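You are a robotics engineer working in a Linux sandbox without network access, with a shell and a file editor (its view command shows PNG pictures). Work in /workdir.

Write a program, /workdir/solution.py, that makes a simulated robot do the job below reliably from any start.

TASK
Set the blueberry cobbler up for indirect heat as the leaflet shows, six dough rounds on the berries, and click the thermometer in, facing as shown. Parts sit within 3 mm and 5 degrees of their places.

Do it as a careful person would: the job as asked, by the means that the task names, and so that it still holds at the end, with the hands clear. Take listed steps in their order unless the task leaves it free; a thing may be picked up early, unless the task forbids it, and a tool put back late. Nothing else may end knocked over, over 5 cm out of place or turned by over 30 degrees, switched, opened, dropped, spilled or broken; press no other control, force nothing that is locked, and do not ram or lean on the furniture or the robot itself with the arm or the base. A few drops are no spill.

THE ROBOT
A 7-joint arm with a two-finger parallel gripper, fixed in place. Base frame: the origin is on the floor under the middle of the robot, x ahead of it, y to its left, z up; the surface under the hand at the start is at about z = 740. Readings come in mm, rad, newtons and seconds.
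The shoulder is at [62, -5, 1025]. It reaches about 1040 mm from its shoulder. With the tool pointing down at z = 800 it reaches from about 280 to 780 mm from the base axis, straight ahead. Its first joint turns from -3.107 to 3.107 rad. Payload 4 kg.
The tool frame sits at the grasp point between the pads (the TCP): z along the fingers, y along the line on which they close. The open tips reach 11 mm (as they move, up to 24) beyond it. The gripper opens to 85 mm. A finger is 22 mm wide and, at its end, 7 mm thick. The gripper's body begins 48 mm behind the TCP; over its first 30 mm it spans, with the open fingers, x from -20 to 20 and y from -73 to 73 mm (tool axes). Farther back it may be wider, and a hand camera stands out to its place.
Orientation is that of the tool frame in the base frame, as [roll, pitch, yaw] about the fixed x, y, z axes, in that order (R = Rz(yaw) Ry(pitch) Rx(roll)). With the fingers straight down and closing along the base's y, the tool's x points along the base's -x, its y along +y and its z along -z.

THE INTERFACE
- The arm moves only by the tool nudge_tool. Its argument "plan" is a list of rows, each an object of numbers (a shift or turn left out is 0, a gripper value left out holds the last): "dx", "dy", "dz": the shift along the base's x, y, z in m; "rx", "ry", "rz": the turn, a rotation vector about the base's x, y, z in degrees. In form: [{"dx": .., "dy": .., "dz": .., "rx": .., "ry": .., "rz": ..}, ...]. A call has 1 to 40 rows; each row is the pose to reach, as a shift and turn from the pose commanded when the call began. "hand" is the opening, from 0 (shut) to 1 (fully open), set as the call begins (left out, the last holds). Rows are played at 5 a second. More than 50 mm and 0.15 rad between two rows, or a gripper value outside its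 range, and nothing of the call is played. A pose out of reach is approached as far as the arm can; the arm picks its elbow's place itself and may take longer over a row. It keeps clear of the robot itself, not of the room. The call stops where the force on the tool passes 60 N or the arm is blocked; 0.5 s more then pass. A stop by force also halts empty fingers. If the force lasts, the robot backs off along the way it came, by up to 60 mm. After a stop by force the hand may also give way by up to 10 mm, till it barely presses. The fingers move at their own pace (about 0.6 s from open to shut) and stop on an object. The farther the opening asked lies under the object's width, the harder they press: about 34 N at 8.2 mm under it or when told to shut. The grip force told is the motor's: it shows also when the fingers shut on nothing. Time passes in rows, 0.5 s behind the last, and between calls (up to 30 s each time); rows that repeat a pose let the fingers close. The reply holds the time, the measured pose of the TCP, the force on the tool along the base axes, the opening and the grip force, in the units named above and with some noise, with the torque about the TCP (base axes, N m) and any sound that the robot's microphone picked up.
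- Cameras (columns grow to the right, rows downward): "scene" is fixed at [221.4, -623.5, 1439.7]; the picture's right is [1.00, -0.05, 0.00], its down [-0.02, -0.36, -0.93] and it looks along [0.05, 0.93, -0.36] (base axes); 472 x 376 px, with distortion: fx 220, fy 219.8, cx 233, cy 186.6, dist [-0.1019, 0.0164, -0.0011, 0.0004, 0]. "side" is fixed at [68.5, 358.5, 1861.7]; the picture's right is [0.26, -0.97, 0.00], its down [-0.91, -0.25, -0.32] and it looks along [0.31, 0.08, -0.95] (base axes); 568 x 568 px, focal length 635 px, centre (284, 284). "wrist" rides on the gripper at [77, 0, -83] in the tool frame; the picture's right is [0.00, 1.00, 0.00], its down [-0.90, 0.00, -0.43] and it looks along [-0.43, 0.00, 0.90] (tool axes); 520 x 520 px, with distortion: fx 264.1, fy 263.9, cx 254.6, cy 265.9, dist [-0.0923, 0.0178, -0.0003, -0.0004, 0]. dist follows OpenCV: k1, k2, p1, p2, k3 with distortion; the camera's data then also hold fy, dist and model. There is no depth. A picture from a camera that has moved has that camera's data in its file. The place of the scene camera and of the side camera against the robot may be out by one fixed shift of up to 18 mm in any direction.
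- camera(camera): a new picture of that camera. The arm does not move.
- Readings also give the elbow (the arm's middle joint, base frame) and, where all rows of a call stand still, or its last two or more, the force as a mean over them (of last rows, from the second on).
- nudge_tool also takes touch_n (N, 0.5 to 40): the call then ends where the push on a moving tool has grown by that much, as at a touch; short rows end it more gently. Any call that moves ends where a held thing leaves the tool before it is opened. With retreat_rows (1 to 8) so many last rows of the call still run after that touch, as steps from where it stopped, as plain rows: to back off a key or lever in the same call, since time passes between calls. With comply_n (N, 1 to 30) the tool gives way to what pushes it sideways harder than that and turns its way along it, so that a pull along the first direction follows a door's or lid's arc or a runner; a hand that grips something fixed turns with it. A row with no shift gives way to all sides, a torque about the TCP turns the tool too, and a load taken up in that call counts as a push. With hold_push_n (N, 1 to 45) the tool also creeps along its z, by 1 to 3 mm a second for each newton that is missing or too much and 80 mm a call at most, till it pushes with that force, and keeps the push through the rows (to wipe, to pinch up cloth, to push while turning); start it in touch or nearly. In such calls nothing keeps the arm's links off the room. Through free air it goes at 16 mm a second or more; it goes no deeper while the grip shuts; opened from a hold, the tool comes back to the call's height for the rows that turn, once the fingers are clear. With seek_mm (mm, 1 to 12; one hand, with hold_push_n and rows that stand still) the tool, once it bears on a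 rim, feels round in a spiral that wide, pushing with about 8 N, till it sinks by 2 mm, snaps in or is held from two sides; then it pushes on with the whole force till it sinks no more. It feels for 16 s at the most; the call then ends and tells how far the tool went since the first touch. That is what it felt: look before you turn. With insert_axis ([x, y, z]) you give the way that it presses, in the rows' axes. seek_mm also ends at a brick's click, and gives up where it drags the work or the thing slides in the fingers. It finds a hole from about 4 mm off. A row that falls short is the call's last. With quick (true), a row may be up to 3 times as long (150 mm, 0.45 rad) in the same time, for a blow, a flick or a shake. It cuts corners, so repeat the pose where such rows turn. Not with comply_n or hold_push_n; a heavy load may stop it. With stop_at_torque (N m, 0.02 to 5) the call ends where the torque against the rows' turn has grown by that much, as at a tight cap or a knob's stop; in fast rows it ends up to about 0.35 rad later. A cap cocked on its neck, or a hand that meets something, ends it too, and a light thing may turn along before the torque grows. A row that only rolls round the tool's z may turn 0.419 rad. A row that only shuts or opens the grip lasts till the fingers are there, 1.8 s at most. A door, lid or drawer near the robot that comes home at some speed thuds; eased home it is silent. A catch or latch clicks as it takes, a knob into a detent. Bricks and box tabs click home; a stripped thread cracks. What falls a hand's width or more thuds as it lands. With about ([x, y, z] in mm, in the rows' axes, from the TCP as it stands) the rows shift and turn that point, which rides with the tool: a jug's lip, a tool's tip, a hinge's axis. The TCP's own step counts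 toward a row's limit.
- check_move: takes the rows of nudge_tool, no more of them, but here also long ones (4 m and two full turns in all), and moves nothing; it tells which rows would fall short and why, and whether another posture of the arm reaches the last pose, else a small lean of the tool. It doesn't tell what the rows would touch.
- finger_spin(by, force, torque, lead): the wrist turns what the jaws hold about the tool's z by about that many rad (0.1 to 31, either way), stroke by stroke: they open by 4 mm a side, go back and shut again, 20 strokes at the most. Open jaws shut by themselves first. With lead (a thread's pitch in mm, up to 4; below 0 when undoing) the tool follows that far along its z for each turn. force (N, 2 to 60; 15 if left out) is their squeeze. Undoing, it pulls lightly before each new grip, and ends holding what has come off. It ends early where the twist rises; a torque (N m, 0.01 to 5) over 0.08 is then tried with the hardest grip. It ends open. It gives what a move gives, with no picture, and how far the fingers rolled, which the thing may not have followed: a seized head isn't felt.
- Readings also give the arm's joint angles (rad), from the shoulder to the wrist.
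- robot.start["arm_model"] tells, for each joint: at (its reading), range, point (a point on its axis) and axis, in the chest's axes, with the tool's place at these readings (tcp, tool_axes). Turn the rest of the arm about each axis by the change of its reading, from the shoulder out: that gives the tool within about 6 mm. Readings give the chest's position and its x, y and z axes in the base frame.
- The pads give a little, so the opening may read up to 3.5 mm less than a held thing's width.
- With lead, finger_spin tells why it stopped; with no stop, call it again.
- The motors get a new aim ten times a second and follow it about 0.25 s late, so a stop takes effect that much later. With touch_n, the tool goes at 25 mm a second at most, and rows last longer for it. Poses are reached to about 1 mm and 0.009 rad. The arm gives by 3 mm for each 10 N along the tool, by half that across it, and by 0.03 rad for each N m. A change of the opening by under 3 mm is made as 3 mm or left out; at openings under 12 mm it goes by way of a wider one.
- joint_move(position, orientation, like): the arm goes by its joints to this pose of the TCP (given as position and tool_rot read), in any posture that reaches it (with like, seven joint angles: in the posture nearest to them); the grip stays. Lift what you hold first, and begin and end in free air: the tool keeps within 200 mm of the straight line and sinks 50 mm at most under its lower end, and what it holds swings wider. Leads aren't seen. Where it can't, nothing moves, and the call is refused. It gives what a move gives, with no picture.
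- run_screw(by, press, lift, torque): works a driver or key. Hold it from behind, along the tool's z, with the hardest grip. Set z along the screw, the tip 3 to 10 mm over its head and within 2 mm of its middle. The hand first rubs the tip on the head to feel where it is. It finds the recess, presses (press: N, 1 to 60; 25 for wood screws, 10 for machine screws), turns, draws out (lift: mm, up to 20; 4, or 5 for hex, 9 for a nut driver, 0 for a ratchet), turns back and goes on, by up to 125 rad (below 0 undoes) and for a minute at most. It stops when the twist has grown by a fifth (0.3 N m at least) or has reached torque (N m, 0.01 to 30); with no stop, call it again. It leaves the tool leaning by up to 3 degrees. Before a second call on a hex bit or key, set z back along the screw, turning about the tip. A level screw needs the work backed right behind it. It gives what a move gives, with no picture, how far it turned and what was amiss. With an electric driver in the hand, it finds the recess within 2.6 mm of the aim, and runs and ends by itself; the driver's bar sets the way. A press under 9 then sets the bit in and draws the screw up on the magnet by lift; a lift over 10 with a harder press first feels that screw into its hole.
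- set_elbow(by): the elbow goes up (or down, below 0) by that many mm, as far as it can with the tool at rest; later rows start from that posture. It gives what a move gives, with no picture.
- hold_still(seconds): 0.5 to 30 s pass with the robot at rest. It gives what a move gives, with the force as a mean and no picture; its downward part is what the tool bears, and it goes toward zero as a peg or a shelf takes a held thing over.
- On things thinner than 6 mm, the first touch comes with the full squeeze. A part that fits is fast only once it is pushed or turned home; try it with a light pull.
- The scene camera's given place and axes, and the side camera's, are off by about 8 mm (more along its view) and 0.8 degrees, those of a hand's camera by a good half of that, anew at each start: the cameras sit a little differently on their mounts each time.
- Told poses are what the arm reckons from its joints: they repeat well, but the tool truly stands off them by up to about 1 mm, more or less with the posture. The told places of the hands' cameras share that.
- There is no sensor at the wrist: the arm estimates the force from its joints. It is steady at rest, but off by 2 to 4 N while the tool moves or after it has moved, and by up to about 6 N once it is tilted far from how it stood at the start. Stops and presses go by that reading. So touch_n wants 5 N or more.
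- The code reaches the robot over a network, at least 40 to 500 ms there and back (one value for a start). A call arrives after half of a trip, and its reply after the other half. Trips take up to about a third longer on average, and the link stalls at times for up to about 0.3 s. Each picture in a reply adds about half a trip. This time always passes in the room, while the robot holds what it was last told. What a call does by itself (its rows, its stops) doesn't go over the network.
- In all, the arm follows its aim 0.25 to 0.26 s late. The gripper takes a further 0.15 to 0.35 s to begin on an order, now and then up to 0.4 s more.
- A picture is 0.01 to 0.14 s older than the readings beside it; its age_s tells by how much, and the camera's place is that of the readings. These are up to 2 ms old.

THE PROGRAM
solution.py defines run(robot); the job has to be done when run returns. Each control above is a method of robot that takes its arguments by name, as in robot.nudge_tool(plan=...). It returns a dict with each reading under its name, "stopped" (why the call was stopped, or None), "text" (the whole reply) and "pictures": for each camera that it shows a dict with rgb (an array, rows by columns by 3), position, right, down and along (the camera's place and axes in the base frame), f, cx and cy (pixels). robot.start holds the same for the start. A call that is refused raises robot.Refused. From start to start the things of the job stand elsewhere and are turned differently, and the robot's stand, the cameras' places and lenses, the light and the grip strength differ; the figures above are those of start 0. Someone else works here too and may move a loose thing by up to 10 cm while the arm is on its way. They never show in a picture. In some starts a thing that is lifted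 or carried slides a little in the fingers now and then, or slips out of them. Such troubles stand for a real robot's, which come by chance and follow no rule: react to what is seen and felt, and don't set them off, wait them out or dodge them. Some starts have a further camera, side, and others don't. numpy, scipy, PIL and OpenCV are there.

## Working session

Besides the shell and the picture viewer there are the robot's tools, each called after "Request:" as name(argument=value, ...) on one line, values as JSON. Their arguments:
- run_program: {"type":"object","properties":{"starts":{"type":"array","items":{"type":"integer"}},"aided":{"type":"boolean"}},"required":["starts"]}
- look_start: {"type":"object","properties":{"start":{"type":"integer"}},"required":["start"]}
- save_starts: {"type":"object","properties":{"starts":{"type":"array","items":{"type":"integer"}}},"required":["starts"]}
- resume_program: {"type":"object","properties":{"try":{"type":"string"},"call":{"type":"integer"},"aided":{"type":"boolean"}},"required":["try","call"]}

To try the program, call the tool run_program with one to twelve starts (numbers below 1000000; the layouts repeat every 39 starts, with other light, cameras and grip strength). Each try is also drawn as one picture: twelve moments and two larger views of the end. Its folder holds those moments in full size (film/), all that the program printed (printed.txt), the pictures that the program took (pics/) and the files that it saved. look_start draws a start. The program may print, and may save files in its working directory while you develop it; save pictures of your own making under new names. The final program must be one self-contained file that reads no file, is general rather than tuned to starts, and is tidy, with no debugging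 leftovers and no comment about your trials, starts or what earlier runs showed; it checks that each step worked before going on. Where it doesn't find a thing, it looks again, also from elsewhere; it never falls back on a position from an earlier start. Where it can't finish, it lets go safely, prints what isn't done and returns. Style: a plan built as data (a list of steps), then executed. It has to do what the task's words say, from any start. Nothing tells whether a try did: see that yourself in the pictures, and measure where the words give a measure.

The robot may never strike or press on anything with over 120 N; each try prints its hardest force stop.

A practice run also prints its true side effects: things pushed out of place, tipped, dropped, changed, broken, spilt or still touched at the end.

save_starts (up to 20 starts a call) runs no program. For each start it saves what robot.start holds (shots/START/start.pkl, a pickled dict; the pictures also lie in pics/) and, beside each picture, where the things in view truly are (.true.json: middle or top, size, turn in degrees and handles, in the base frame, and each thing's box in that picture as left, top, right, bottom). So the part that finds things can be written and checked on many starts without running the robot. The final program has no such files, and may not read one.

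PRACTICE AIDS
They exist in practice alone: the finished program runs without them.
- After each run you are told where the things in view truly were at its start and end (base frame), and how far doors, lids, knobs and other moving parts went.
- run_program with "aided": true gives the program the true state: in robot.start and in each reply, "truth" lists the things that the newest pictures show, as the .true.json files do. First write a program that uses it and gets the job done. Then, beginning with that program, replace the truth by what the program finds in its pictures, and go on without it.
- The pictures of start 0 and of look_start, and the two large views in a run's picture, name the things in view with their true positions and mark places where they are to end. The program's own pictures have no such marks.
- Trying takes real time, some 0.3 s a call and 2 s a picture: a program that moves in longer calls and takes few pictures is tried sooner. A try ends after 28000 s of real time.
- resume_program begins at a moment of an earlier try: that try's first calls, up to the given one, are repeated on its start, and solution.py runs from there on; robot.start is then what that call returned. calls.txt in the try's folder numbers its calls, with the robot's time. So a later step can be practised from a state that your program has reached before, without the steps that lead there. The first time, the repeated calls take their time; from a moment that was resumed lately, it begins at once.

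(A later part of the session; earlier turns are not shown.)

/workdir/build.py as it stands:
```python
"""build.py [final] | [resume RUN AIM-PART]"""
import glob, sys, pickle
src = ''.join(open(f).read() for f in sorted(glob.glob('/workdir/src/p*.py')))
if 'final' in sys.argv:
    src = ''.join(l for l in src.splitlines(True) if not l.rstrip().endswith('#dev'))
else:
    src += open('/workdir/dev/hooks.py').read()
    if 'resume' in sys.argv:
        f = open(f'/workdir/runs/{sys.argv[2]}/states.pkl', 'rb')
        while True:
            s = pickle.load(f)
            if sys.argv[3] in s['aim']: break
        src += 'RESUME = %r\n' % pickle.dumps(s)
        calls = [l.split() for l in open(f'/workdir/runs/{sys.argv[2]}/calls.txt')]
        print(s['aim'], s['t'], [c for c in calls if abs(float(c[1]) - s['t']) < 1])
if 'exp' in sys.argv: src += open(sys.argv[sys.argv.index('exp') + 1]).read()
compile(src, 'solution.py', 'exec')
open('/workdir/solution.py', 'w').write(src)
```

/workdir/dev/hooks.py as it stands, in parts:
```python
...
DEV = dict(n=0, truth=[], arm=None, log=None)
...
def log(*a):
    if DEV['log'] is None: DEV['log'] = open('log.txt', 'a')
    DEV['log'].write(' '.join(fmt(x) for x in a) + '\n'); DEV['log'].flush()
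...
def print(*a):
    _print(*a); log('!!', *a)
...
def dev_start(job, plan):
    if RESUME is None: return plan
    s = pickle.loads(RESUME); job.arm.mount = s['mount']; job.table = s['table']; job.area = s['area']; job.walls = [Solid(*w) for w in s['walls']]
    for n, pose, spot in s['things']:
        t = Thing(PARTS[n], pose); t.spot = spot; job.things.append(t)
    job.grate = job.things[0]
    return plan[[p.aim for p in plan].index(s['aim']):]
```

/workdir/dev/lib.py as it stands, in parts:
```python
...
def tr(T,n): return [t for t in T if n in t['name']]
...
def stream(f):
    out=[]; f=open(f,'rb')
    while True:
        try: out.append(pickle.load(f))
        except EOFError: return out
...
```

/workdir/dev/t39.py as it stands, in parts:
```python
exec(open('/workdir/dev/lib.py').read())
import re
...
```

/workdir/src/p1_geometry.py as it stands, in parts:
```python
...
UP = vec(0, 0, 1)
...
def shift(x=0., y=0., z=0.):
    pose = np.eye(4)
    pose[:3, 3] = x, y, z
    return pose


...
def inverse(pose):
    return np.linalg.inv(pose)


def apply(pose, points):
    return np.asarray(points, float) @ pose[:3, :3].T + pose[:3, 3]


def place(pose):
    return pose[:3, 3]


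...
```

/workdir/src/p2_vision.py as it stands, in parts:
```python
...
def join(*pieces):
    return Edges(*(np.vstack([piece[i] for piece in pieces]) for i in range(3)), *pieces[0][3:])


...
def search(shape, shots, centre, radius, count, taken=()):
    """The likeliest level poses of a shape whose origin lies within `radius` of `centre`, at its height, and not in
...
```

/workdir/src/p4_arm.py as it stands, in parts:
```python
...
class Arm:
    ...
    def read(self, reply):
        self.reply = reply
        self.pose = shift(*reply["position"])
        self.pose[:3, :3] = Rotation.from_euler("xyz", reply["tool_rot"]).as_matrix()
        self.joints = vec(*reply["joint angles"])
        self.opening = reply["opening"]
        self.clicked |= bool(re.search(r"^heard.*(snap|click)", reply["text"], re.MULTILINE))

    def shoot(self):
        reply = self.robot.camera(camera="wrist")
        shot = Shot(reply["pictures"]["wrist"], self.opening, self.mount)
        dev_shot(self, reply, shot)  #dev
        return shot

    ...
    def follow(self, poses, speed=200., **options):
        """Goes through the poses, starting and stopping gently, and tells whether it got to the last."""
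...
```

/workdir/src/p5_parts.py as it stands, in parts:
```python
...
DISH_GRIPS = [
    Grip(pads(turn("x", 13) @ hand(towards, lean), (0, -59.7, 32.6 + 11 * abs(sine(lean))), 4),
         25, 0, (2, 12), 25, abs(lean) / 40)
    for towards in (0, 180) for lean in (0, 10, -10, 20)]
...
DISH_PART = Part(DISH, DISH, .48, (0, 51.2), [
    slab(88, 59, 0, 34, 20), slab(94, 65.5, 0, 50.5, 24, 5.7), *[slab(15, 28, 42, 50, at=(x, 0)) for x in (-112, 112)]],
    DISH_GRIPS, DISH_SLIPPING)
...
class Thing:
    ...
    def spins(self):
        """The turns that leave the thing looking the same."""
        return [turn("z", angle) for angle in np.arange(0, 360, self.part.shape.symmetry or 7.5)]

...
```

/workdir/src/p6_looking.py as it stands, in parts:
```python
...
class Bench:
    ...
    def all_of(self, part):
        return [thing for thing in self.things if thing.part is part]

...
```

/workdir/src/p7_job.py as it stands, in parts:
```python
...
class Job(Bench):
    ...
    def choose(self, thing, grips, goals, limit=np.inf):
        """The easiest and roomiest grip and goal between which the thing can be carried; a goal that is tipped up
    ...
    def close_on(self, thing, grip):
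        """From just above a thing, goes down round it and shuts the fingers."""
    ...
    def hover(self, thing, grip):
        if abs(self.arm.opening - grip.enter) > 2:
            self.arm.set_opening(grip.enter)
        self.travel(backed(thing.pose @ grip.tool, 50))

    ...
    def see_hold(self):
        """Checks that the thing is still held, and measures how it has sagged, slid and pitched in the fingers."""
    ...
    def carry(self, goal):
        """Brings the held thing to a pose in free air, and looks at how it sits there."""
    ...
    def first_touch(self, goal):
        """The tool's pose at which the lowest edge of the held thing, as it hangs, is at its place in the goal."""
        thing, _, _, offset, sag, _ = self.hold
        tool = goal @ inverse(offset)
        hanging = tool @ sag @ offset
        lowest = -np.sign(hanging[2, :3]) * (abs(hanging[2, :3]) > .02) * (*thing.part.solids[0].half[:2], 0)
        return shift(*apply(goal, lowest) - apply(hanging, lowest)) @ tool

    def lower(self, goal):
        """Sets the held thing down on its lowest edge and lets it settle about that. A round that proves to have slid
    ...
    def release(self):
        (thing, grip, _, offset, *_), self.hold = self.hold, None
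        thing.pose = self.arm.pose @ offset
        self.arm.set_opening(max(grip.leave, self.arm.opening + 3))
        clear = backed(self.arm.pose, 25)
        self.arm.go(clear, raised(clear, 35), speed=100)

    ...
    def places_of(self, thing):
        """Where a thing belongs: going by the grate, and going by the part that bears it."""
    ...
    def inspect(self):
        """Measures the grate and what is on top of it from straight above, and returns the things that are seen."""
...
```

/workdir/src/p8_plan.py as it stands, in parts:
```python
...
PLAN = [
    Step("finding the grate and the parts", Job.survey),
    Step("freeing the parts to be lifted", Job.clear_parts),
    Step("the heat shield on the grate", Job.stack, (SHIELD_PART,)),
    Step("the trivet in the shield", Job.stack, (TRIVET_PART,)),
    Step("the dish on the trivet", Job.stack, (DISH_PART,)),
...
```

```bash
cd /workdir; cat src/p6_looking.py dev/hooks.py dev/ed.py dev/rep.py dev/lib.py dev/e6.py
```

```text
# ---------------------------------------------------------------------------------------------------- looking about

TABLE_HEIGHT = 740.
WANTED = [(LEAFLET_PART, False), (SHIELD_PART, True), (DISH_PART, True), (TRIVET_PART, True), *[(ROUND_PART, True)] * 6,
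          (THERMOMETER_PART, True), (BLOCK_PART, False), (BOARD_PART, False)]
# Views of the grate, as spin and slant; spots to look at, along the grate and away from the robot.
GRATE_VIEWS = (-100, 0), (-50, 25), (0, 0), (45, -20), (95, 0)
FIRST_SPOTS = (300, -10), (0, -150), (-280, -110)
ALL_SPOTS = (-360, 40), (-330, -200), (0, -220), (330, -200), (360, 110), (0, 0)


def raised(tool, lift):
    inward = unit((SHOULDER - place(tool)) * (1, 1, 0))
    return max((shift(*lift * (UP + k * inward)) @ tool for k in (0, .5, 1)), key=lambda pose: min(ease(pose), 0))


class Bench:
    """What is known of the table, and the moves of the empty hand that find it out."""

    def __init__(self, robot):
        self.arm = Arm(robot)
        self.table = TABLE_HEIGHT
        self.things, self.walls = [], []
        self.grate = self.area = None
        self.askews = cycle((0, 20, -20))

    def all_of(self, part):
        return [thing for thing in self.things if thing.part is part]

    def solids(self, but=None):
        fixed = [slab(2000, 2000, self.table - 50, self.table), slab(60, 60, 0, SHOULDER[2] + 70, 60, at=SHOULDER[:2])]
        return fixed + self.walls + [solid for thing in self.things if thing is not but for solid in thing.solids()]

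    def front(self):
        """The grate's pose, turned so that y points away from the robot."""
        away = self.grate.pose[:3, 1] @ (place(self.grate.pose) - SHOULDER) > 0
        return self.grate.pose @ turn("z", 0 if away else 180)

    def room(self, tools):
        return clearances(swept(tools, hand_points(round(self.arm.opening))), self.solids()).min()

    def travel(self, goal):
        start = self.arm.pose
        needed = min(30, self.room([start]) - 3, self.room([goal]) - 3)
        length, angle = gap(start, goal)
        if length < 130 and angle < 20 and self.room([blend(start, goal, k / 8) for k in range(8)]) > needed:
            return self.arm.go(goal)
        for lift in (0, 60, 130, 200):
            first, last = raised(start, lift), raised(goal, lift)
            joints = joints_for(first) if lift else self.arm.joints
            if self.room([tool_at(q) for q in np.linspace(joints, joints_for(last), 24)]) > needed:
                break
        if lift:
            self.arm.go(first)
        self.arm.swing(last)
        if lift:
            self.arm.go(goal)

    def view(self, target, height, spin=0., slant=0., aside=0.):
        """A shot of the target, from as nearly straight above as the arm and the room allow."""
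        azimuth = bearing(target)
        sideways = turn("z", azimuth)[:3, 1]
        for outward in (0, 6, -6, 12, -12, 18, -18, 24, -24, 30, 36, 42):
            for more in (0, 35, -35):
                tool = turn(sideways, -outward) @ hand(azimuth + spin + more, 10 + slant)
                sight = (tool @ turn("y", -10))[:3, 2]
                tool[:3, 3] = target - height * sight + aside * sideways - apply(tool, place(CAMERA))
                if ease(tool) > .03 and self.room([tool]) > 25:
                    self.travel(tool)
                    return self.arm.shoot()
        raise Trouble("there is no way to look there")

    def views(self, spots, height):
        shots = []
        for target in apply(self.front(), [(*spot, 0) for spot in spots]):
            with suppress(Trouble):
                shots.append(self.view(target, height))
        return shots

    def sight(self, thing, shots, guess):
        """Fits a thing from a guess; one that seems to lie flat on something is fitted as lying flat."""
        shape = thing.part.shape
        spin = 1 if shape.symmetry else NO_SPIN
        if shape is THERMOMETER:
            loose = fit_thermometer(shots, guess)
        elif shape is LEAFLET:
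            return fit(shape, shots, guess, vec(30, 30, 3, 1, 1, 10), 10.)
        else:
            loose = fit(shape, shots, guess, LOOSE * spin)
        if shape is ROUND and not is_dough(shots[0], loose.pose):
            loose = loose._replace(support=.68 * loose.support)
        drop = min(self.table + vec(*thing.part.levels) - loose.pose[2, 3], key=abs)
        if abs(drop) < 4 and tilt(loose.pose) < (9 if thing.small else 3):
            flat = fit(shape, shots, shift(z=drop) @ level(loose.pose), FLAT * spin, 3.)
            if flat.support > loose.support - .1:
                return loose._replace(pose=flat.pose)
        return loose

    def seek(self, thing, shots, centre, radius):
        """The pose of a thing within `radius` of `centre`, or None where the shots don't show it."""
        part = thing.part
        others = [other for other in self.things if other is not thing and other.part is not BOARD_PART
                  and (thing.small or not other.small)]
        guesses = [] if thing.pose is None else [thing.pose]
        for height in part.levels[:1] if thing.pose is None else part.levels:
            taken = [other.footprint() for other in others if abs(other.pose[2, 3] - self.table - height) < 12]
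            guesses += search(part.afar, shots, vec(*centre[:2], self.table + height), radius, 3, taken)
        if part is THERMOMETER_PART:
            guesses += [face @ shift(z=-7) for shot in shots for face in plain_discs(shot, 21.3, self.table + 19)
                        if np.linalg.norm((place(face) - centre)[:2]) < radius]
        sightings = [self.sight(thing, best_shots(shots, part.shape, guess, 2), guess) for guess in guesses]
        dev_seek(thing, sightings)  #dev
        sightings = [sighting for sighting in sightings if sighting.support > part.sure and sighting.doubt < 4
                     and not any(other.small and gap(other.pose, sighting.pose)[0] < 19 for other in others)]
        return max(sightings, key=lambda sighting: sighting.support).pose if sightings else None

    def locate(self, thing):
        """Looks at a thing from above and returns the shots. Where it has gone, looks nearby and then everywhere."""
        wider = [[apply(inverse(self.front()), place(thing.pose))[:2]], ALL_SPOTS]
        for _ in range(5):
            shots = ([self.view(thing.top(), 190, aside=aside) for aside in (-60, 60)] if thing.small
                     else [self.view(thing.top(), 250)])
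            pose = self.seek(thing, shots, place(thing.pose), 110)
            if pose is not None and gap(pose, thing.pose)[0] < 30:
                thing.pose = pose
                return shots
            while pose is None and wider:
                pose = self.seek(thing, shots + self.views(wider.pop(0), 340), place(self.grate.pose), 600)
            if pose is None:
                break
            thing.pose = pose
        raise Trouble(f"the {thing.name} isn't to be found")

    def find_grate(self):
        """Looks out over the table in one direction after another, and returns the shots."""
        start = bearing(place(self.arm.pose))
        foot = vec(*SHOULDER[:2], self.table)
        shots = []
        for azimuth in sorted(range(-75, 76, 30), key=lambda azimuth: abs(azimuth - .65 * start)):
            ahead, tool = turn("z", azimuth)[:3, 0], hand(azimuth, 25)
            tool[:3, 3] = foot + 480 * ahead + 500 * UP - apply(tool, place(CAMERA))
            self.travel(tool)
            shot = self.arm.shoot()
            shots.append(shot)
            best = best_fit(GRATE, [shot], search(GRATE, [shot], foot + 620 * ahead, 350, 3), vec(30, 30, 10, 1, 1, 15))
            log("far view", azimuth, best.support)  #dev
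            if best.support > .8 and shot.shows(shot.project(apply(best.pose, GRATE.edges[0].points))).mean() > .8:
                self.grate = Thing(GRATE_PART, level(best.pose))
                self.things = [self.grate]
                return shots
        raise Trouble("the grate isn't to be found")

    def survey(self):
        """Finds the grate, how the camera sits on the hand, and all the other things."""
        self.arm.mount, self.things, self.walls = None, [], []
        askew = next(self.askews)
        shots = self.find_grate()
        close = [self.view(self.grate.top(), 315, spin + askew, slant) for spin, slant in GRATE_VIEWS]
        shots += close + self.views(FIRST_SPOTS, 420)
        self.arm.mount = find_mount(shots)
        for shot in shots:
            shot.seat(self.arm.mount)
        grate = fit_grate(GRATE, close, vec(*place(self.grate.pose)[:2], TABLE_HEIGHT), 60, LEVEL)
        if grate.support < GRATE_PART.sure + .15:
            raise Trouble("the grate doesn't show clearly")
        ends = [level(grate.pose) @ spin for spin in self.grate.spins()]
        sockets = [fit(SOCKET, close, end @ shift(*SOCKET_PLACE), vec(1, 1, .1, .01, .01, .01), 3.).support for end in ends]
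        log("grate", place(grate.pose), yaw(grate.pose), grate.support, sockets, len(shots))  #dev
        if max(sockets) < min(sockets) + .25:
            raise Trouble("the grate's socket doesn't show clearly")
        self.grate.pose = ends[np.argmax(sockets)]
        self.table = self.grate.pose[2, 3]
        further = [ALL_SPOTS]
        for part, needed in WANTED:
            thing = Thing(part)
            pose = self.seek(thing, shots, place(self.grate.pose), 560)
            if pose is None and needed and further:
                shots += self.views(further.pop(), 320)
                pose = self.seek(thing, shots, place(self.grate.pose), 600)
            if pose is not None:
                thing.pose = pose
                self.things.append(thing)
                dev_truth("found", thing)  #dev
            elif needed:
                raise Trouble(f"a {thing.name} isn't to be found")
        self.fence_off()

    def fence_off(self):
        """The table is known to reach under all the things; what stands beyond them to the sides isn't known."""
        points = np.vstack([surface(thing.solids(), 30) for thing in self.things])
        self.area = cv2.convexHull(points[:, :2].astype(np.float32))
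        along = apply(inverse(self.grate.pose), points)[:, 0]
        self.walls = posed(self.grate.pose, [slab(200, 600, 0, 330, at=(x, 0)) for x in (along.min() - 270, along.max() + 270)])


# ---- dev hooks
import pickle, time, os
np.set_printoptions(precision=1, suppress=True, linewidth=250)
DEV = dict(n=0, truth=[], arm=None, log=None)
RESUME = None
def fmt(v):
    if isinstance(v, (float, np.floating)): return '%.2f' % v
    if isinstance(v, (tuple, list)): return '(' + ' '.join(fmt(x) for x in v) + ')'
    return str(v)
def log(*a):
    if DEV['log'] is None: DEV['log'] = open('log.txt', 'a')
    DEV['log'].write(' '.join(fmt(x) for x in a) + '\n'); DEV['log'].flush()
_print = print
def print(*a):
    _print(*a); log('!!', *a)
def dev_shot(arm, reply, shot):
    DEV['n'] += 1; DEV['truth'] = reply.get('truth') or []
    pic = dict(reply['pictures']['wrist']); pic['rgb'] = cv2.imencode('.png', pic['rgb'])[1]
    with open('shots.pkl', 'ab') as f: pickle.dump(dict(n=DEV['n'], pic=pic, opening=arm.opening, mount=arm.mount, truth=DEV['truth'], tool=arm.pose, t=arm.reply['time_s']), f)
def dev_nudge(arm, poses, options):
    if arm.reply['elbow'][2] < 1080 and gap(poses[0], poses[-1])[0] > 30: log('    elbow', arm.reply['elbow'], arm.joints)
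    r = arm.reply; heard = [l for l in r['text'].splitlines() if l.startswith('heard')]
    if r['stopped'] or heard or 'out of reach' in r['text']:
        log('    nudge', r['time_s'], str(r['stopped'])[:50], heard, 'reach!' * ('out of reach' in r['text']), gap(arm.pose, poses[-1]), r['wrist_force'], r['opening'], r['gripper_force'])
def true_of(thing, pose):
    key = {'heat shield': 'shield', 'dough round': 'round', 'grate': 'baking', 'block': 'stand'}.get(thing.name, thing.name)
    mid = apply(pose, {'thermometer': (15.5, 0, 0), 'leaflet': (0, 96, 132), 'grate': (0, 0, 17)}.get(thing.name, (0, 0, thing.part.shape.size[2] / 2)))
    L = [t for t in DEV['truth'] if key in t['name']]
    if not L: return ''
    t = min(L, key=lambda t: np.linalg.norm(mid - t['centre']))
    return 'err %s yaw %.1f truetilt %s' % (mid - t['centre'], 0 if thing.name == 'dough round' else wrap(2 * (yaw(pose) - t['yaw'] - 90 * (thing.name == 'thermometer'))) / 2, t['tilt'])
def dev_truth(tag, thing):
    log('  #%d' % DEV['n'], tag, thing.name, place(thing.pose), 'tilt %.1f' % tilt(thing.pose), true_of(thing, thing.pose))
def dev_seek(thing, sightings):
    log('    seek', thing.name, sorted([s.support for s in sightings])[::-1][:6])
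def dev_hold(job, before, seen):
    h = job.hold
    log('  #%d' % DEV['n'], 'hold', seen, job.arm.opening, job.arm.reply['gripper_force'], true_of(h.thing, h.thing.pose))
    with open('holds.pkl', 'ab') as f: pickle.dump(dict(n=DEV['n'], kind='hold', name=h.thing.name, expected=job.arm.pose @ before, seen=h.thing.pose), f)
def dev_extra(job, kind):
    job.arm.shoot(); h = job.hold
    log('  #%d' % DEV['n'], kind, true_of(h.thing, job.arm.pose @ h.offset))
    with open('holds.pkl', 'ab') as f: pickle.dump(dict(n=DEV['n'], kind=kind, name=h.thing.name, expected=job.arm.pose @ h.offset, grate=job.grate.pose), f)
def dev_inspect(job, thing, sighting):
    DEV.setdefault('seen', {}); key = (thing.name, thing.spot); m = job.miss(thing)
    if abs(DEV['seen'].get(key, -9) - m) < .5 and sighting.support > thing.part.sure: return
    DEV['seen'][key] = m
    log('  #%d' % DEV['n'], 'sits', thing.name, thing.spot, sighting.support, 'miss', job.miss(thing), (place(thing.pose) - place(job.places_of(thing)[0]))[:2], true_of(thing, sighting.pose))
PARTS = {p.shape.name: p for p in (GRATE_PART, SHIELD_PART, TRIVET_PART, DISH_PART, ROUND_PART, THERMOMETER_PART, BOARD_PART, BLOCK_PART, LEAFLET_PART)}
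def dev_step(job, step):
    log('==', step and step.aim, 't', job.arm.reply['time_s'])
    state = dict(aim=step and step.aim, t=job.arm.reply['time_s'], mount=job.arm.mount, table=job.table, area=job.area, walls=[tuple(w) for w in job.walls], things=[(t.name, t.pose, t.spot) for t in job.things])
    with open('states.pkl', 'ab') as f: pickle.dump(state, f)
def dev_start(job, plan):
    if RESUME is None: return plan
    s = pickle.loads(RESUME); job.arm.mount = s['mount']; job.table = s['table']; job.area = s['area']; job.walls = [Solid(*w) for w in s['walls']]
    for n, pose, spot in s['things']:
        t = Thing(PARTS[n], pose); t.spot = spot; job.things.append(t)
    job.grate = job.things[0]
    return plan[[p.aim for p in plan].index(s['aim']):]
def sub(p, old, new, end=None):
    s=open(p).read()
    if end is not None:
        i=s.index(old); j=s.index(end,i) if end else len(s); s=s[:i]+new+s[j:]
    else:
        assert old in s, old; s=s.replace(old,new)
    open(p,'w').write(s)
P1,P2,PC,P3,P4,P5,P6,P7,P8=sorted(__import__('glob').glob('/workdir/src/p*.py'))
HK='/workdir/dev/hooks.py'
"""rep.py RUNPREFIX [-v]: compact report of runs"""
import glob,sys,re,pickle,numpy as np,os
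np.set_printoptions(precision=1,suppress=True,linewidth=200)
for d in sorted(glob.glob('/workdir/runs/'+sys.argv[1]+'*')):
    if not os.path.exists(d+'/log.txt'): print(d,'no log'); continue
    L=open(d+'/log.txt').read().splitlines(); print('#####',d[14:],L[-2][:60] if len(L)>1 else '')
    step=''; RS=[]
    for l in L:
        show=False
        if l.startswith('=='): step=l[3:28]; moves=0; continue
        m=re.search(r'err \[(.*?)\]',l); e=np.array(m.group(1).split(),float) if m else None
        if l.startswith('  shut') and 33<float(l.split()[1])<44: RS.append(l.split()[1][:-1]+'/'+l.split()[2][:-1])
        if l.startswith('!!') and 'Done' not in l or re.search('nudge|lost|elbow|refused|poke',l) and 'snap' not in l and not ('nudge' in l and 'thermo' in step and 'changed' in l): show=True
        if ' hold ' in l and ('True' in l or 'None' in l or (e is not None and abs(e).max()>3)): show=True
        if re.search(r'#\d+ near',l) and e is not None and abs(e).max()>2: show=True
        if ' sits ' in l and float(l.split('miss ')[1].split()[0])>2.1: show=True
        if '  grip ' in l and (max(map(float,l.split('(')[1].strip(')').split()))>1.5): show=True
        if ' down ' in l and abs(float(l.split()[3]))>1.7: show=True
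        if '  way ' in l and float(l.split()[-1])<10: show=True
        if '  tip ' in l: show=True
        if 'snap' in l: print('  snap',l.split('(')[3][:-1])
        if show: print(step[4:].ljust(20),l.strip()[:150])

    print('  rounds',*RS)
    f=open(d+'/shots.pkl','rb')
    while True:
        try: last=pickle.load(f)
        except EOFError: break
    T=last['truth']; g=[t for t in T if 'baking' in t['name']]
    if g:
        g=g[0]; a=np.radians(g['yaw']); R=np.array([[np.cos(a),np.sin(a)],[-np.sin(a),np.cos(a)]]); out=[]
        for t in T:
            p=R@(np.array(t['centre'])-g['centre'])[:2]+(14,0); k=t['name'].split()[-1]
            if k=='round': p=p-(np.clip(np.round(p[0]/56),-1,1)*56,np.sign(p[1])*28)
            elif k=='thermometer': p=p-(144.5,-78)
            elif k not in('shield','trivet','dish'): continue
            out.append('%s %.1f z%d'%(k[:3],np.hypot(*p),t['centre'][2])+('' if k=='round' else ' a%d'%((t['yaw']-g['yaw']+(180 if k[1]=='h' and k[0]=='t' else 90))%(360 if k=='thermometer' else 180)-(180 if k=='thermometer' else 90))))
        print('  END',' | '.join(out))
import pickle,glob,sys,time,os
exec(''.join(open(f).read() for f in sorted(glob.glob('/workdir/src/p[12]*.py'))))
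np.set_printoptions(precision=2,suppress=True,linewidth=200)
def oldmount(x): return twist(np.r_[x[:3],np.degrees(x[3:]/100)])
def dataset(f,mount=None):
    d=pickle.load(open(f,'rb')); S={k:Shot(v['pic'],85.2,mount) for k,v in d.items()}; T={}
    for v in d.values():
        for t in v['truth']: T[(t['name'],tuple(t['centre']))]=t
    return S,list(T.values())
FILES=sorted(glob.glob('/workdir/runs/01[45]_*/data.pkl'))
def tr(T,n): return [t for t in T if n in t['name']]
def tpose(t,z=740): return shift(*t['centre'][:2],z)@turn('z',t['yaw'])
def show(shot,items,size=480,S=4,gain=1.,pad=12,matches=True,text=''):
    im=cv2.resize(np.clip(255*(shot.rgb/255)**(1/gain),0,255).astype('u1'),None,fx=S,fy=S,interpolation=cv2.INTER_CUBIC); U=[]
    for shape,pose in items:
        for e in shape.edges: U.append(shot.project(apply(pose,e.points)))
    U=(np.vstack(U)+.5)*S-.5; lo=np.clip(U.min(0)-pad*S,0,500*S).astype(int); hi=np.clip(U.max(0)+pad*S,20*S,520*S).astype(int); hi=np.maximum(hi,lo+20)
    im=im[lo[1]:hi[1],lo[0]:hi[0]]; k=size/max(im.shape[:2]); im=cv2.resize(im,None,fx=k,fy=k,interpolation=cv2.INTER_AREA)
    for u in (U-lo)*k: cv2.circle(im,tuple(int(c*16) for c in np.clip(u,-9999,9999)),14,(255,0,0),-1,cv2.LINE_AA,4)
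    o=np.zeros((size,size,3),'u1'); o[:im.shape[0],:im.shape[1]]=im[:size,:size]; cv2.putText(o,text,(3,14),0,.5,(255,0,255),1); return o
def sheet(ims,n,f='/workdir/dev/v2.png'):
    ims=list(ims)
    while len(ims)%n: ims.append(ims[0]*0)
    cv2.imwrite(f,np.vstack([np.hstack(ims[i:i+n]) for i in range(0,len(ims),n)])[...,::-1])
_M={}
def calibrated(f):
    p='/workdir/dev/mounts.pkl'; M=pickle.load(open(p,'rb')) if os.path.exists(p) else {}
    if f not in M:
        S,T=dataset(f); M[f]=find_mount([s for k,s in S.items() if k[0] in 'gz' or k in ('s0','s1','s2','start')]); pickle.dump(M,open(p,'wb'))
    return dataset(f,M[f])
def stream(f):
    out=[]; f=open(f,'rb')
    while True:
        try: out.append(pickle.load(f))
        except EOFError: return out
def shots_of(run):
    D=stream(f'/workdir/runs/{run}/shots.pkl'); mount=D[-1]['mount']; S={}
    for d in D:
        pic=dict(d['pic']); pic['rgb']=cv2.imdecode(pic['rgb'],1)
        s=Shot(pic,d['opening'],mount); s.truth=d['truth']; s.arm=d['tool']; s.t=d['t']; S[d['n']]=s
    return S
SHAPES={s.name:s for s in (GRATE,SHIELD,TRIVET,DISH,ROUND,THERMOMETER)}
def terr(shot,name,pose):
    key={'heat shield':'shield','dough round':'round','grate':'baking'}.get(name,name)
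    mid=apply(pose,{'thermometer':(15.5,0,0),'grate':(0,0,17)}.get(name,(0,0,SHAPES[name].size[2]/2)))
    L=[t for t in shot.truth if key in t['name']]
    if not L: return None
    t=min(L,key=lambda t:np.linalg.norm(mid-t['centre']))
    return np.r_[mid-t['centre'], 0 if name=='dough round' else wrap(2*(yaw(pose)-t['yaw']))/2, tilt(pose), t['tilt']].round(1)


def run(robot):
    job = Job(robot); dev_start(job, PLAN); arm = job.arm
    thing, = job.all_of(THERMOMETER_PART)
    def T(tag):
        arm.shoot()
        log('EXP', tag, [(t['centre'], t['yaw'], t['tilt'], t['foot_top_z']) for t in DEV['truth'] if 'thermo' in t['name']], 'tool', place(arm.pose), arm.reply['wrist_force'], arm.reply['ft_torque'], arm.clicked)
    job.standing = shift(.6, .9) @ job.in_socket(HEAD - yaw(job.grate.pose)); thing.pose = job.standing
    _, grip, poses = job.turn_to_front(job.standing)
    log('EXP grip', tilt(grip.tool @ turn('x', 180)), place(job.standing))
    job.hover(thing, grip); T('hover')
    job.close_on(thing, grip); T('shut')
    arm.go(*[pose @ grip.tool for pose in poses]); T('turned')
    job.standing = poses[-1]
    for k in range(7):
        arm.nudge([shift(z=-2) @ arm.pose] * 2); T('press')
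    mouth = apply(job.grate.pose, SOCKET_PLACE - 4 * UP)
    for axis in (job.standing[:3, 1], job.standing[:3, 2]):
        for a in (3, -3, -3, 3):
            arm.nudge([about(mouth, turn(axis, a * s)) @ arm.pose for s in (.5, 1, 1)]); T('rock %d' % a)
HEAD = -125
```

```bash
cd /workdir; ls runs | tail -12; grep EXP runs/034*/log.txt | cut -c1-260; tail -30 runs/033_start6/log.txt | cut -c1-200
```

```text
031_start8
031_start9
032_start13
033_start10
033_start13
033_start14
033_start4
033_start6
033_start7
033_start8
033_start9
034_start6
EXP grip 90.00 [ 464.5 -174.1  818.7]
EXP hover (((463.00 -176.00 805.00) 145.00 2 (766.00 843.00))) tool [ 464.5 -173.7  899.1] (2.30 0.30 -1.20) (0.07 0.26 -0.11) False
EXP shut (((464.00 -175.00 805.00) 145.00 1 (766.00 843.00))) tool [ 463.9 -174.6  850.4] (1.20 1.10 0.70) (-0.08 0.00 0.06) False
EXP turned (((464.00 -175.00 804.00) -135.00 1 (765.00 843.00))) tool [ 463.4 -174.8  850. ] (0.80 -1.90 0.80) (-0.09 0.54 -0.16) False
EXP press (((464.00 -175.00 804.00) -135.00 1 (765.00 843.00))) tool [ 463.9 -175.   849.9] (-1.00 -0.70 4.20) (-0.09 0.56 -0.12) False
EXP press (((464.00 -175.00 804.00) -135.00 1 (765.00 843.00))) tool [ 464.  -175.   849.7] (-1.80 -0.50 7.60) (-0.08 0.56 -0.10) False
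EXP press (((464.00 -175.00 803.00) -135.00 1 (765.00 842.00))) tool [ 464.2 -175.   849.4] (-3.20 -0.40 10.60) (-0.05 0.51 -0.05) False
EXP press (((464.00 -175.00 803.00) -135.00 1 (764.00 842.00))) tool [ 464.5 -174.9  848.6] (-3.60 -1.20 13.80) (0.07 0.50 -0.13) False
EXP press (((465.00 -175.00 802.00) -135.00 2 (763.00 842.00))) tool [ 465.2 -174.6  848.1] (-2.70 0.90 16.50) (0.01 0.47 -0.06) False
EXP press (((465.00 -175.00 802.00) -135.00 2 (763.00 841.00))) tool [ 465.6 -174.5  847.8] (-2.90 1.20 20.60) (0.02 0.49 -0.10) False
EXP press (((466.00 -175.00 801.00) -135.00 3 (762.00 841.00))) tool [ 466.4 -174.4  846.9] (-3.30 1.20 22.10) (0.10 0.39 0.01) False
EXP rock 3 (((466.00 -176.00 801.00) -135.00 4 (761.00 841.00))) tool [ 468.5 -177.3  846.5] (-3.80 2.30 22.60) (0.12 0.39 -0.05) False
EXP rock -3 (((465.00 -175.00 801.00) -135.00 3 (761.00 841.00))) tool [ 466.  -174.5  846.1] (-2.40 -0.50 19.50) (0.32 0.57 0.08) False
EXP rock -3 (((464.00 -173.00 799.00) -135.00 3 (759.00 839.00))) tool [ 463.3 -171.4  844. ] (-2.60 0.30 16.80) (0.17 0.53 -0.02) False
EXP rock 3 (((465.00 -175.00 799.00) -135.00 3 (759.00 838.00))) tool [ 466.  -174.3  843.8] (-2.30 1.20 15.10) (0.07 0.32 -0.15) True
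EXP rock 3 (((464.00 -176.00 799.00) -135.00 1 (760.00 837.00))) tool [ 463.3 -177.3  843.5] (-1.20 1.30 14.80) (-0.05 0.51 0.09) True
EXP rock -3 (((465.00 -174.00 798.00) -135.00 3 (759.00 838.00))) tool [ 466.3 -174.2  843.4] (-1.60 1.60 15.70) (0.13 0.27 -0.08) True
EXP rock -3 (((466.00 -174.00 798.00) -135.00 5 (758.00 839.00))) tool [ 468.1 -172.3  843.1] (-1.70 -1.50 14.40) (0.55 0.24 -0.18) True
EXP rock 3 (((465.00 -174.00 798.00) -135.00 3 (758.00 838.00))) tool [ 466.  -174.1  842.7] (-3.70 2.30 15.80) (-0.01 0.33 -0.15) True
  press 98.09 (-3.30 3.40 32.00)
    nudge 573.40 stopped in row 12: the force on the tool changed b ()  (7.33 0.17) (0.30 0.70 -0.50) 0.00 30.60
  press 123.59 (-0.40 0.70 3.10)
  press 123.39 (-1.40 1.30 8.20)
  press 123.39 (-1.30 2.20 12.00)
  press 123.39 (-1.90 1.40 15.70)
  press 123.39 (-2.70 1.90 19.10)
  press 123.39 (-1.70 2.20 22.40)
  press 123.39 (-2.80 2.30 26.30)
  press 123.39 (-3.70 2.90 30.10)
  press 123.39 (-3.30 3.30 33.40)
  press 122.89 (-4.10 3.80 37.20)
  press 122.89 (-3.80 4.30 39.20)
  press 122.99 (-4.50 4.50 42.80)
  press 122.69 (-4.30 4.80 46.40)
  press 122.59 (-5.60 4.60 50.50)
  press 122.49 (-7.00 5.90 54.80)
!! Trouble with the thermometer clicked in, facing the front: the thermometer doesn't click in.
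  shut 14.00 37.80 (-0.20 -0.70 0.60) [-0.3 -0.1  0.2]
  press 110.49 (-0.40 -0.40 5.30)
  press 110.49 (-0.30 0.30 9.40)
  press 110.39 (-1.90 0.10 14.00)
  press 110.29 (-1.50 0.20 17.60)
  press 108.69 (-1.60 0.10 16.40)
    nudge 606.30 None (heard: snap)  (0.91 0.00) (-2.00 0.10 20.00) 14.00 37.70
  press 107.59 (-2.00 0.10 20.00)
== the last look over the cobbler t 611.50
  grate 0.89 (0.04 0.04)
== None t 617.30
!! Done.
```

```bash
cd /workdir; cat > dev/t40.py <<'EOF'
exec(open('/workdir/dev/lib.py').read())
import re
for d in sorted(glob.glob('/workdir/runs/'+sys.argv[1]+'*')):
    if not os.path.exists(d+'/shots.pkl'): continue
    D={x['n']:x for x in stream(d+'/shots.pkl')}
    out=[]
    for l in open(d+'/log.txt'):
        m=re.search(r'#(\d+) sits (heat shield|trivet|dish) \(.*?\) ([\d.]+) miss (\S+) \[(.*?)\]',l)
        if not m: continue
        T=D[int(m[1])]['truth']; g=tr(T,'baking')[0]; t=tr(T,m[2].split()[-1])
        if not t: continue
        a=np.radians(g['yaw']); true=np.array(t[0]['centre'][:2])-np.array(g['centre'][:2])+14*np.array([np.cos(a),np.sin(a)])
        if m[2]=='dish' and out and out[-1].startswith('dis') and len(out)>3: continue
        out.append('%s %s/%s'%(m[2].split()[-1][:3],np.array(m[5].split(),float).round(1),true.round(1)))
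    print(d[14:],' '.join(out).replace(' ]',']').replace('[ ','['))
EOF
python3 dev/t40.py 031; python3 dev/t40.py 033
```

```text
031_start10 shi [1.  -1.7]/[-10. -28.] shi [5.1 2.]/[-6. -24.] shi [0.9 -0.7]/[-10. -27.] shi [2.9 -1.]/[-8. -28.] shi [0.7 -0.5]/[-10. -27.] shi [1.6 -0.6]/[-10. -27.] shi [1.7 -0.8]/[-9. -28.] shi [-11.2  -2.2]/[-11. -29.] shi [0.9 1.6]/[ 1. -25.] shi [3.8 -0.4]/[ 4. -27.] shi [0.4 0.5]/[ 1. -26.] shi [-0.  -0.5]/[ 0. -27.] shi [0.9 -1.2]/[ 1. -28.] shi [0.9 0.2]/[ 1. -27.] shi [1.4 -0.1]/[ 2. -27.] shi [-0.1  6.]/[ 5. -27.]
031_start11 shi [0.4 0.1]/[0.  -0.2] tri [-0.5  1.2]/[0.  0.8] dis [-0.5  0.2]/[0.  -0.2] dis [-0.3  0.4]/[0.  -0.2]
031_start12 shi [-0.1 -0.7]/[0.3 -1.] tri [-0.2 -2.]/[0.3 -1.] dis [1.5 -3.2]/[2.3 -3.] dis [1.6 -0.1]/[2.3 0.]
031_start13 shi [1.1 0.5]/[1.  0.7] tri [-0.1  0.3]/[0.  -0.3] dis [-0.5 -1.]/[0.  -0.3]
031_start5 shi [-0.5 -0.2]/[0. 1.] tri [-0.5  0.2]/[0. 1.] dis [0.2 -0.7]/[1. 1.]
031_start6 
031_start8 
031_start9 shi [1.  1.1]/[0.2 1.1] tri [0.2 1.2]/[0.2 1.1] dis [2.1 1.6]/[1.2 2.1] dis [-0.1 -0.4]/[-0.8  1.1]
033_start10 shi [0.5 -0.2]/[0. 0.] tri [0.4 0.8]/[1. 1.] dis [0.3 -1.4]/[0. -1.] dis [-0.4 -0.1]/[-1.  1.]
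033_start13 shi [1.2 0.8]/[1.  0.7] tri [-0.1 -0.9]/[0.  -1.3] dis [-1.7 -0.4]/[-1.  -0.3] dis [-1.2 -0.5]/[-1.  -0.3]
033_start14 shi [0.1 1.]/[1.  0.7] tri [-0.   0.9]/[1.  0.7] dis [-0.3  1.3]/[1.  1.7]
033_start4 shi [0.6 0.2]/[0.8 1.] tri [0.1 -0.3]/[-0.2  1.] dis [-0.7 -2.1]/[-1.2 -1.] dis [-0.1  0.6]/[-0.2  1.]
033_start6 shi [-0.7  0.7]/[-0.9  1.1] tri [-0.6  0.6]/[-0.9  0.1] dis [-0.4  1.]/[-0.9  1.1]
033_start7 shi [-0.6  0.2]/[0. 0.] tri [-2.   0.1]/[-1.  0.] dis [-1.1 -0.3]/[0. -0.]
033_start8 shi [-1.6 -0.1]/[-1.2  0.] tri [-0.9  0.3]/[-1.2  0.] dis [-1.4 -2.1]/[-2.2 -2.] dis [-0.5  0.2]/[-1.2  1.]
033_start9 shi [0.9 1.2]/[1.2 1.1] tri [0.7 0.4]/[0.2 1.1] dis [0.  0.5]/[-0.8  1.1] dis [-0.7  0.6]/[-0.8  1.1]
```

```bash
cd /workdir; cat > dev/e7.py <<'EOF'


def run(robot):
    job = Job(robot); dev_start(job, PLAN); arm = job.arm
    dish, = job.all_of(DISH_PART)
    def T(tag):
        arm.shoot()
        c = {k: [t for t in DEV['truth'] if k in t['name']] for k in ('shield', 'trivet', 'dish')}
        log('EXP', tag, *[(k[:3], apply(inverse(job.grate.pose), v[0]['centre'])[:2] + (14, 0), v[0]['tilt']) for k, v in c.items() if v], arm.opening, arm.reply['wrist_force'])
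    for cycle_ in range(4):
        job.inspect(); T('start')
        goal = job.places_of(dish)[0]
        grip, goal = job.choose(dish, DISH_GRIPS, [goal @ s for s in dish.spins()])
        log('EXP side', apply(inverse(job.grate.pose), place(dish.pose @ grip.tool)))
        job.hover(dish, grip)
        job.close_on(dish, grip); T('shut')
        base = arm.pose
        away = dish.pose[:3, 1]
        for h in (5, 10, 20, 40):
            arm.follow([shift(*away * min(h, 12) * .27 * (cycle_ % 2) + h * UP) @ base], 60); T('up %d' % h)
        job.see_hold()
        job.carry(shift(z=20) @ job.first_touch(goal) @ job.hold.offset)
        job.lower(goal); T('down')
        job.release(); T('released')
EOF
python3 build.py resume 033_start8 "front middle" exp dev/e7.py
```

```text
the front middle dough round 226.0 [['107', '226.0', 's', 'joint_move'], ['108', '226.3', 's', 'camera']]
```

Request:
resume_program(try="033_start8", call=108, aided=true)

```text
start 8: the program ran to its end; ended at 384 s after 110 calls; force stops 0; side effects: none; picture: runs/035_start8/film.png
truly, at the start (base frame, mm): iron baking grate middle [545.0, 455.0, 757.0], turned -91.0 degrees; heat shield middle [528.0, 754.0, 750.0], turned -171.0 degrees; wire trivet middle [583.0, 100.0, 755.0], turned -72.0 degrees; blueberry dish middle [368.0, 150.0, 766.0], turned -87.0 degrees; dough round middle [311.0, 513.0, 758.0], turned -142.0 degrees; dough round middle [397.0, 416.0, 758.0], turned 27.0 degrees; dough round middle [307.0, 330.0, 758.0], turned 75.0 degrees; dough round middle [398.0, 495.0, 758.0], turned -20.0 degrees; dough round middle [325.0, 814.0, 750.0], turned 112.0 degrees; dough round middle [401.0, 344.0, 758.0], turned 26.0 degrees; grate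 thermometer middle [381.0, 551.0, 753.0], turned -175.0 degrees; floured board middle [362.0, 419.0, 744.0], turned -89.0 degrees; wooden block middle [325.0, 685.0, 751.0], turned -90.0 degrees
truly, at the end (base frame, mm): iron baking grate middle [545.0, 455.0, 757.0], turned -91.0 degrees; heat shield middle [544.0, 469.0, 767.0], turned -91.0 degrees; wire trivet middle [546.0, 469.0, 776.0], turned -91.0 degrees; blueberry dish middle [544.0, 468.0, 817.0], turned 88.0 degrees; dough round middle [311.0, 513.0, 758.0], turned -142.0 degrees; dough round middle [397.0, 416.0, 758.0], turned 27.0 degrees; dough round middle [307.0, 330.0, 758.0], turned 75.0 degrees; dough round middle [398.0, 495.0, 758.0], turned -20.0 degrees; dough round middle [325.0, 814.0, 750.0], turned 112.0 degrees; dough round middle [401.0, 344.0, 758.0], turned 26.0 degrees; grate thermometer middle [381.0, 551.0, 753.0], turned -175.0 degrees; floured board middle [362.0, 419.0, 744.0], turned -89.0 degrees; wooden block middle [325.0, 685.0, 751.0], turned -90.0 degrees; leaflet middle [803.0, 478.0, 873.0], turned -98.0 degrees
```

```bash
cd /workdir; grep -E "EXP|hold|lowered|sits dish" runs/035*/log.txt | cut -c1-190
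```

```text
  #1 sits dish (0 0) 0.86 miss 1.40 [-0.   0.4] err [-0.1 -1.   1.7] yaw 0.2 truetilt 0
EXP start (shi [-0.7 -0.2] 0) (tri [-0.7 -0.2] 0) (dis [-1.7 -0.3] 0) 24.90 (0.10 0.00 -0.40)
EXP side [-15.5 -65.8 108. ]
EXP shut (shi [-0.7 -0.2] 0) (tri [-0.7 -0.2] 0) (dis [-1.7 -0.3] 0) 4.10 (1.10 -0.60 2.70)
EXP up 5 (shi [-0.7 -0.2] 0) (tri [-0.7 -0.2] 0) (dis [-1.7 -1.3] 1) 4.10 (-0.30 -0.30 -4.80)
EXP up 10 (shi [-0.7 -0.2] 0) (tri [-0.7 -0.2] 0) (dis [-1.7 -0.3] 3) 4.90 (-0.50 0.20 -5.60)
EXP up 20 (shi [-0.7 -0.2] 0) (tri [-0.7 -0.2] 0) (dis [-1.7 -1.3] 3) 4.90 (-1.00 1.10 -6.40)
EXP up 40 (shi [-0.7 -0.2] 0) (tri [-0.7 -0.2] 0) (dis [-1.6 -2.3] 4) 4.90 (-1.10 0.60 -6.00)
  #8 hold (0.54 False [ 0.2 -0.  -0.3] [5.4 0.8 0.2]) 4.90 26.90 err [-0.   0.3  0.8] yaw 0.3 truetilt 4
  #9 hold (0.62 True [ 0.4 -0.2  3.6] [4.9 0.5 0.2]) 5.20 27.30 err [ 0.6 -0.  -2.5] yaw -0.3 truetilt 5
  lowered [ 3.9  0.4 10.1] [ 0.1  0.1 -1.5] -4.90 4.10 26.00
EXP down (shi [-0.7 -0.2] 0) (tri [-0.7 -0.2] 0) (dis [ 0.3 -0.2] 0) 4.10 (-0.40 0.10 -4.90)
EXP released (shi [-0.7 -0.2] 0) (tri [-0.7 -0.2] 0) (dis [-0.7 -0.2] 0) 24.90 (0.30 -0.90 0.30)
EXP start (shi [-0.9 -0.5] 0) (tri [-0.9 -0.5] 0) (dis [-0.9 -0.5] 0) 24.90 (1.00 0.30 1.10)
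EXP side [-13.1 -66.3 107.4]
EXP shut (shi [-0.9 -0.5] 0) (tri [-0.9  0.5] 0) (dis [-0.9  0.5] 0) 4.10 (1.30 0.40 1.90)
EXP up 5 (shi [-0.9 -0.5] 0) (tri [-0.9  0.5] 0) (dis [0.1 0.5] 1) 4.10 (0.20 0.10 -4.90)
EXP up 10 (shi [-0.9 -0.5] 0) (tri [-0.9  0.5] 0) (dis [-1.   1.5] 4) 4.90 (0.10 0.30 -5.30)
EXP up 20 (shi [-0.9 -0.5] 0) (tri [-0.9  0.5] 0) (dis [-1.   1.5] 5) 4.90 (0.10 -1.40 -5.10)
EXP up 40 (shi [-0.9 -0.5] 0) (tri [-0.9  0.5] 0) (dis [0.  2.5] 5) 4.90 (0.60 0.60 -5.50)
  #19 hold (0.53 False [ 1.2 -0.1  2.1] [ 4.6 -0.1  0.2]) 4.90 27.40 err [ 0.  -0.7 -1.1] yaw 0.2 truetilt 5
  #20 hold (0.58 False [ 1.8 -0.4  0.8] [ 5.8 -0.  -0.1]) 5.20 27.30 err [-0.7  0.8 -1.1] yaw 0.6 truetilt 5
  lowered [ 4.7 -0.2 11.9] [0.1 0.1 0.8] 0.10 4.10 26.00
EXP down (shi [-0.9 -0.5] 0) (tri [-0.9  0.5] 0) (dis [-0.9  0.5] 0) 4.10 (0.20 0.20 0.10)
EXP released (shi [-0.9 -0.5] 0) (tri [-0.9  0.5] 0) (dis [ 0.1 -0.5] 0) 24.90 (-0.30 0.10 -0.40)
  #23 sits dish (0 0) 0.83 miss 2.14 [-1.1 -1.5] err [-0.8 -1.6  0.4] yaw 0.4 truetilt 0
EXP start (shi [-1.1 -0.3] 0) (tri [-1.1  0.7] 0) (dis [-0.1 -0.3] 0) 24.90 (0.20 0.70 0.50)
EXP side [-12.9 -66.2 107.4]
EXP shut (shi [-1.1 -0.3] 0) (tri [-1.1  0.7] 0) (dis [-0.1 -0.3] 0) 4.10 (1.70 0.50 0.60)
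EXP up 5 (shi [-1.1 -0.3] 0) (tri [-1.1  0.7] 0) (dis [ 0.9 -1.3] 1) 4.10 (-0.30 0.10 -5.70)
EXP up 10 (shi [-1.1 -0.3] 0) (tri [-1.1  0.7] 0) (dis [-1.1 -0.3] 3) 4.30 (-1.00 1.30 -6.30)
EXP up 20 (shi [-1.1 -0.3] 0) (tri [-1.1  0.7] 0) (dis [ 0.9 -1.3] 4) 4.90 (-0.90 0.70 -5.30)
EXP up 40 (shi [-1.1 -0.3] 0) (tri [-1.1  0.7] 0) (dis [-0.1 -1.3] 5) 4.90 (-1.00 0.50 -6.30)
  #30 hold (0.57 True [ 1.6 -0.1  3.7] [ 4.  -0.1  0.3]) 4.90 26.70 err [ 1.3 -0.1 -1.8] yaw -0.5 truetilt 5
  #31 hold (0.65 False [ 0.8 -0.6  1.4] [ 5.4  0.6 -0.5]) 5.20 27.20 err [-0.9  0.2 -1.4] yaw 0.9 truetilt 5
  lowered [ 4.4 -1.8 11.2] [ 0.3 -0.2  0.6] 2.50 4.10 25.80
EXP down (shi [-1.1 -0.3] 0) (tri [-1.1  0.7] 0) (dis [-0.1  0.7] 0) 4.10 (-0.60 -1.00 2.50)
EXP released (shi [-1.1 -0.3] 0) (tri [-1.1  0.7] 0) (dis [-0.1 -1.3] 0) 24.90 (0.70 -0.60 -0.40)
  #34 sits dish (0 0) 0.83 miss 2.93 [-2.  -1.4] err [-0.7 -1.2  0.4] yaw 0.3 truetilt 0
EXP start (shi [-0.8 -0.3] 0) (tri [-0.8  0.7] 0) (dis [ 0.3 -1.3] 0) 24.90 (-0.10 0.30 0.30)
EXP side [-13.  -67.1 107.4]
EXP shut (shi [-0.8 -0.3] 0) (tri [-0.8  1.7] 0) (dis [ 0.3 -1.3] 0) 4.10 (1.10 -0.80 2.30)
EXP up 5 (shi [-0.8 -0.3] 0) (tri [-0.8  1.7] 0) (dis [ 0.2 -0.3] 0) 4.10 (0.50 0.70 -4.90)
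EXP up 10 (shi [-0.8 -0.3] 0) (tri [-0.8  1.7] 0) (dis [0.2 0.7] 2) 4.30 (0.30 -0.40 -6.60)
EXP up 20 (shi [-0.8 -0.3] 0) (tri [-0.8  1.7] 0) (dis [-0.8  0.7] 4) 4.90 (0.10 -0.90 -4.80)
EXP up 40 (shi [-0.8 -0.3] 0) (tri [-0.8  1.7] 0) (dis [0.2 0.7] 4) 4.90 (-0.70 -1.20 -5.20)
  #41 hold (0.47 False [ 1.2 -0.2  1.5] [ 4.8 -0.7 -0.1]) 4.90 26.20 err [-0.  -0.4 -1.3] yaw 0.2 truetilt 4
  #42 hold (0.54 False [ 1.  -0.2  2.4] [ 5.3 -0.3  0.1]) 5.20 27.90 err [ 0.4  0.  -1.3] yaw -0.4 truetilt 5
  lowered [ 4.3  0.5 11. ] [ 0.2 -0.2  0.4] -1.40 4.10 25.60
EXP down (shi [-0.8 -0.3] 0) (tri [-0.8  1.7] 0) (dis [ 0.2 -0.3] 0) 4.10 (-0.30 -0.30 -1.40)
EXP released (shi [-0.8 -0.3] 0) (tri [-0.8  1.7] 0) (dis [ 0.2 -0.3] 0) 24.90 (-1.30 0.00 0.20)
```

```bash
cd /workdir; grep -n -B7 -A6 "isn't to be found" runs/033_start7/log.txt | cut -c1-170
```

```text
110-  #43 down 0.59 -0.99
111-  grate 0.93 (0.22 0.02)
112-  #44 sits dough round (-56 -28) 0.86 miss 0.81 [-0.1 -0.2] err [-0.8 -0.3 -0. ] yaw 0.0 truetilt 0
113-== the front right dough round t 268.20
114-    seek dough round (0.44 0.40 0.40 0.39 0.17 0.17)
115-    seek dough round (0.44 0.39 0.39 0.33 0.24 0.23)
116-    seek dough round (0.44 0.42 0.39 0.39 0.33 0.31)
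117:!! Trouble with the front right dough round: the dough round isn't to be found.
118-    seek dough round (0.78 0.71 0.71 0.68 0.17 0.16)
119-  #55 top dough round [ 299.  -182.7  746.9] tilt 18.5 err [-0.9 -0.6  0.4] yaw 0.0 truetilt 19
120-  way 20.00
121-  grip dough round lean 12 (0.12 0.94)
122-  near 0.93 (2.12 2.55)
123-  #56 near dough round [ 299.4 -183.   746.3] tilt 19.7 err [-0.6 -0.6 -0.3] yaw 0.0 truetilt 19
--
186-  #78 round 0.53 42.10 1.40 err [ 0.3  0.9 -0. ] yaw 0.0 truetilt 0
187-  #78 down 0.53 -0.77
188-  grate 0.92 (0.31 0.04)
189-== the back right dough round t 487.90
190-    seek dough round (0.50 0.49 0.49 0.48 0.19 0.18)
191-    seek dough round (0.50 0.50 0.50 0.48 0.31 0.28)
192-    seek dough round (0.50 0.50 0.50 0.48 0.40 0.31)
193:!! Trouble with the back right dough round: the dough round isn't to be found.
194-    seek dough round (0.73 0.73 0.69 0.69 0.22 0.13)
195-  #90 top dough round [ 405.1 -286.1  747.8] tilt 0.0 err [-0.9 -0.1 -0.2] yaw 0.0 truetilt 0
196-  way 20.00
197-  grip dough round lean 0 (0.00 0.70)
198-  near 0.87 (1.75 1.10)
199-  #91 near dough round [ 405.2 -286.2  747.8] tilt 0.0 err [-0.8 -0.2 -0.2] yaw 0.0 truetilt 0
```

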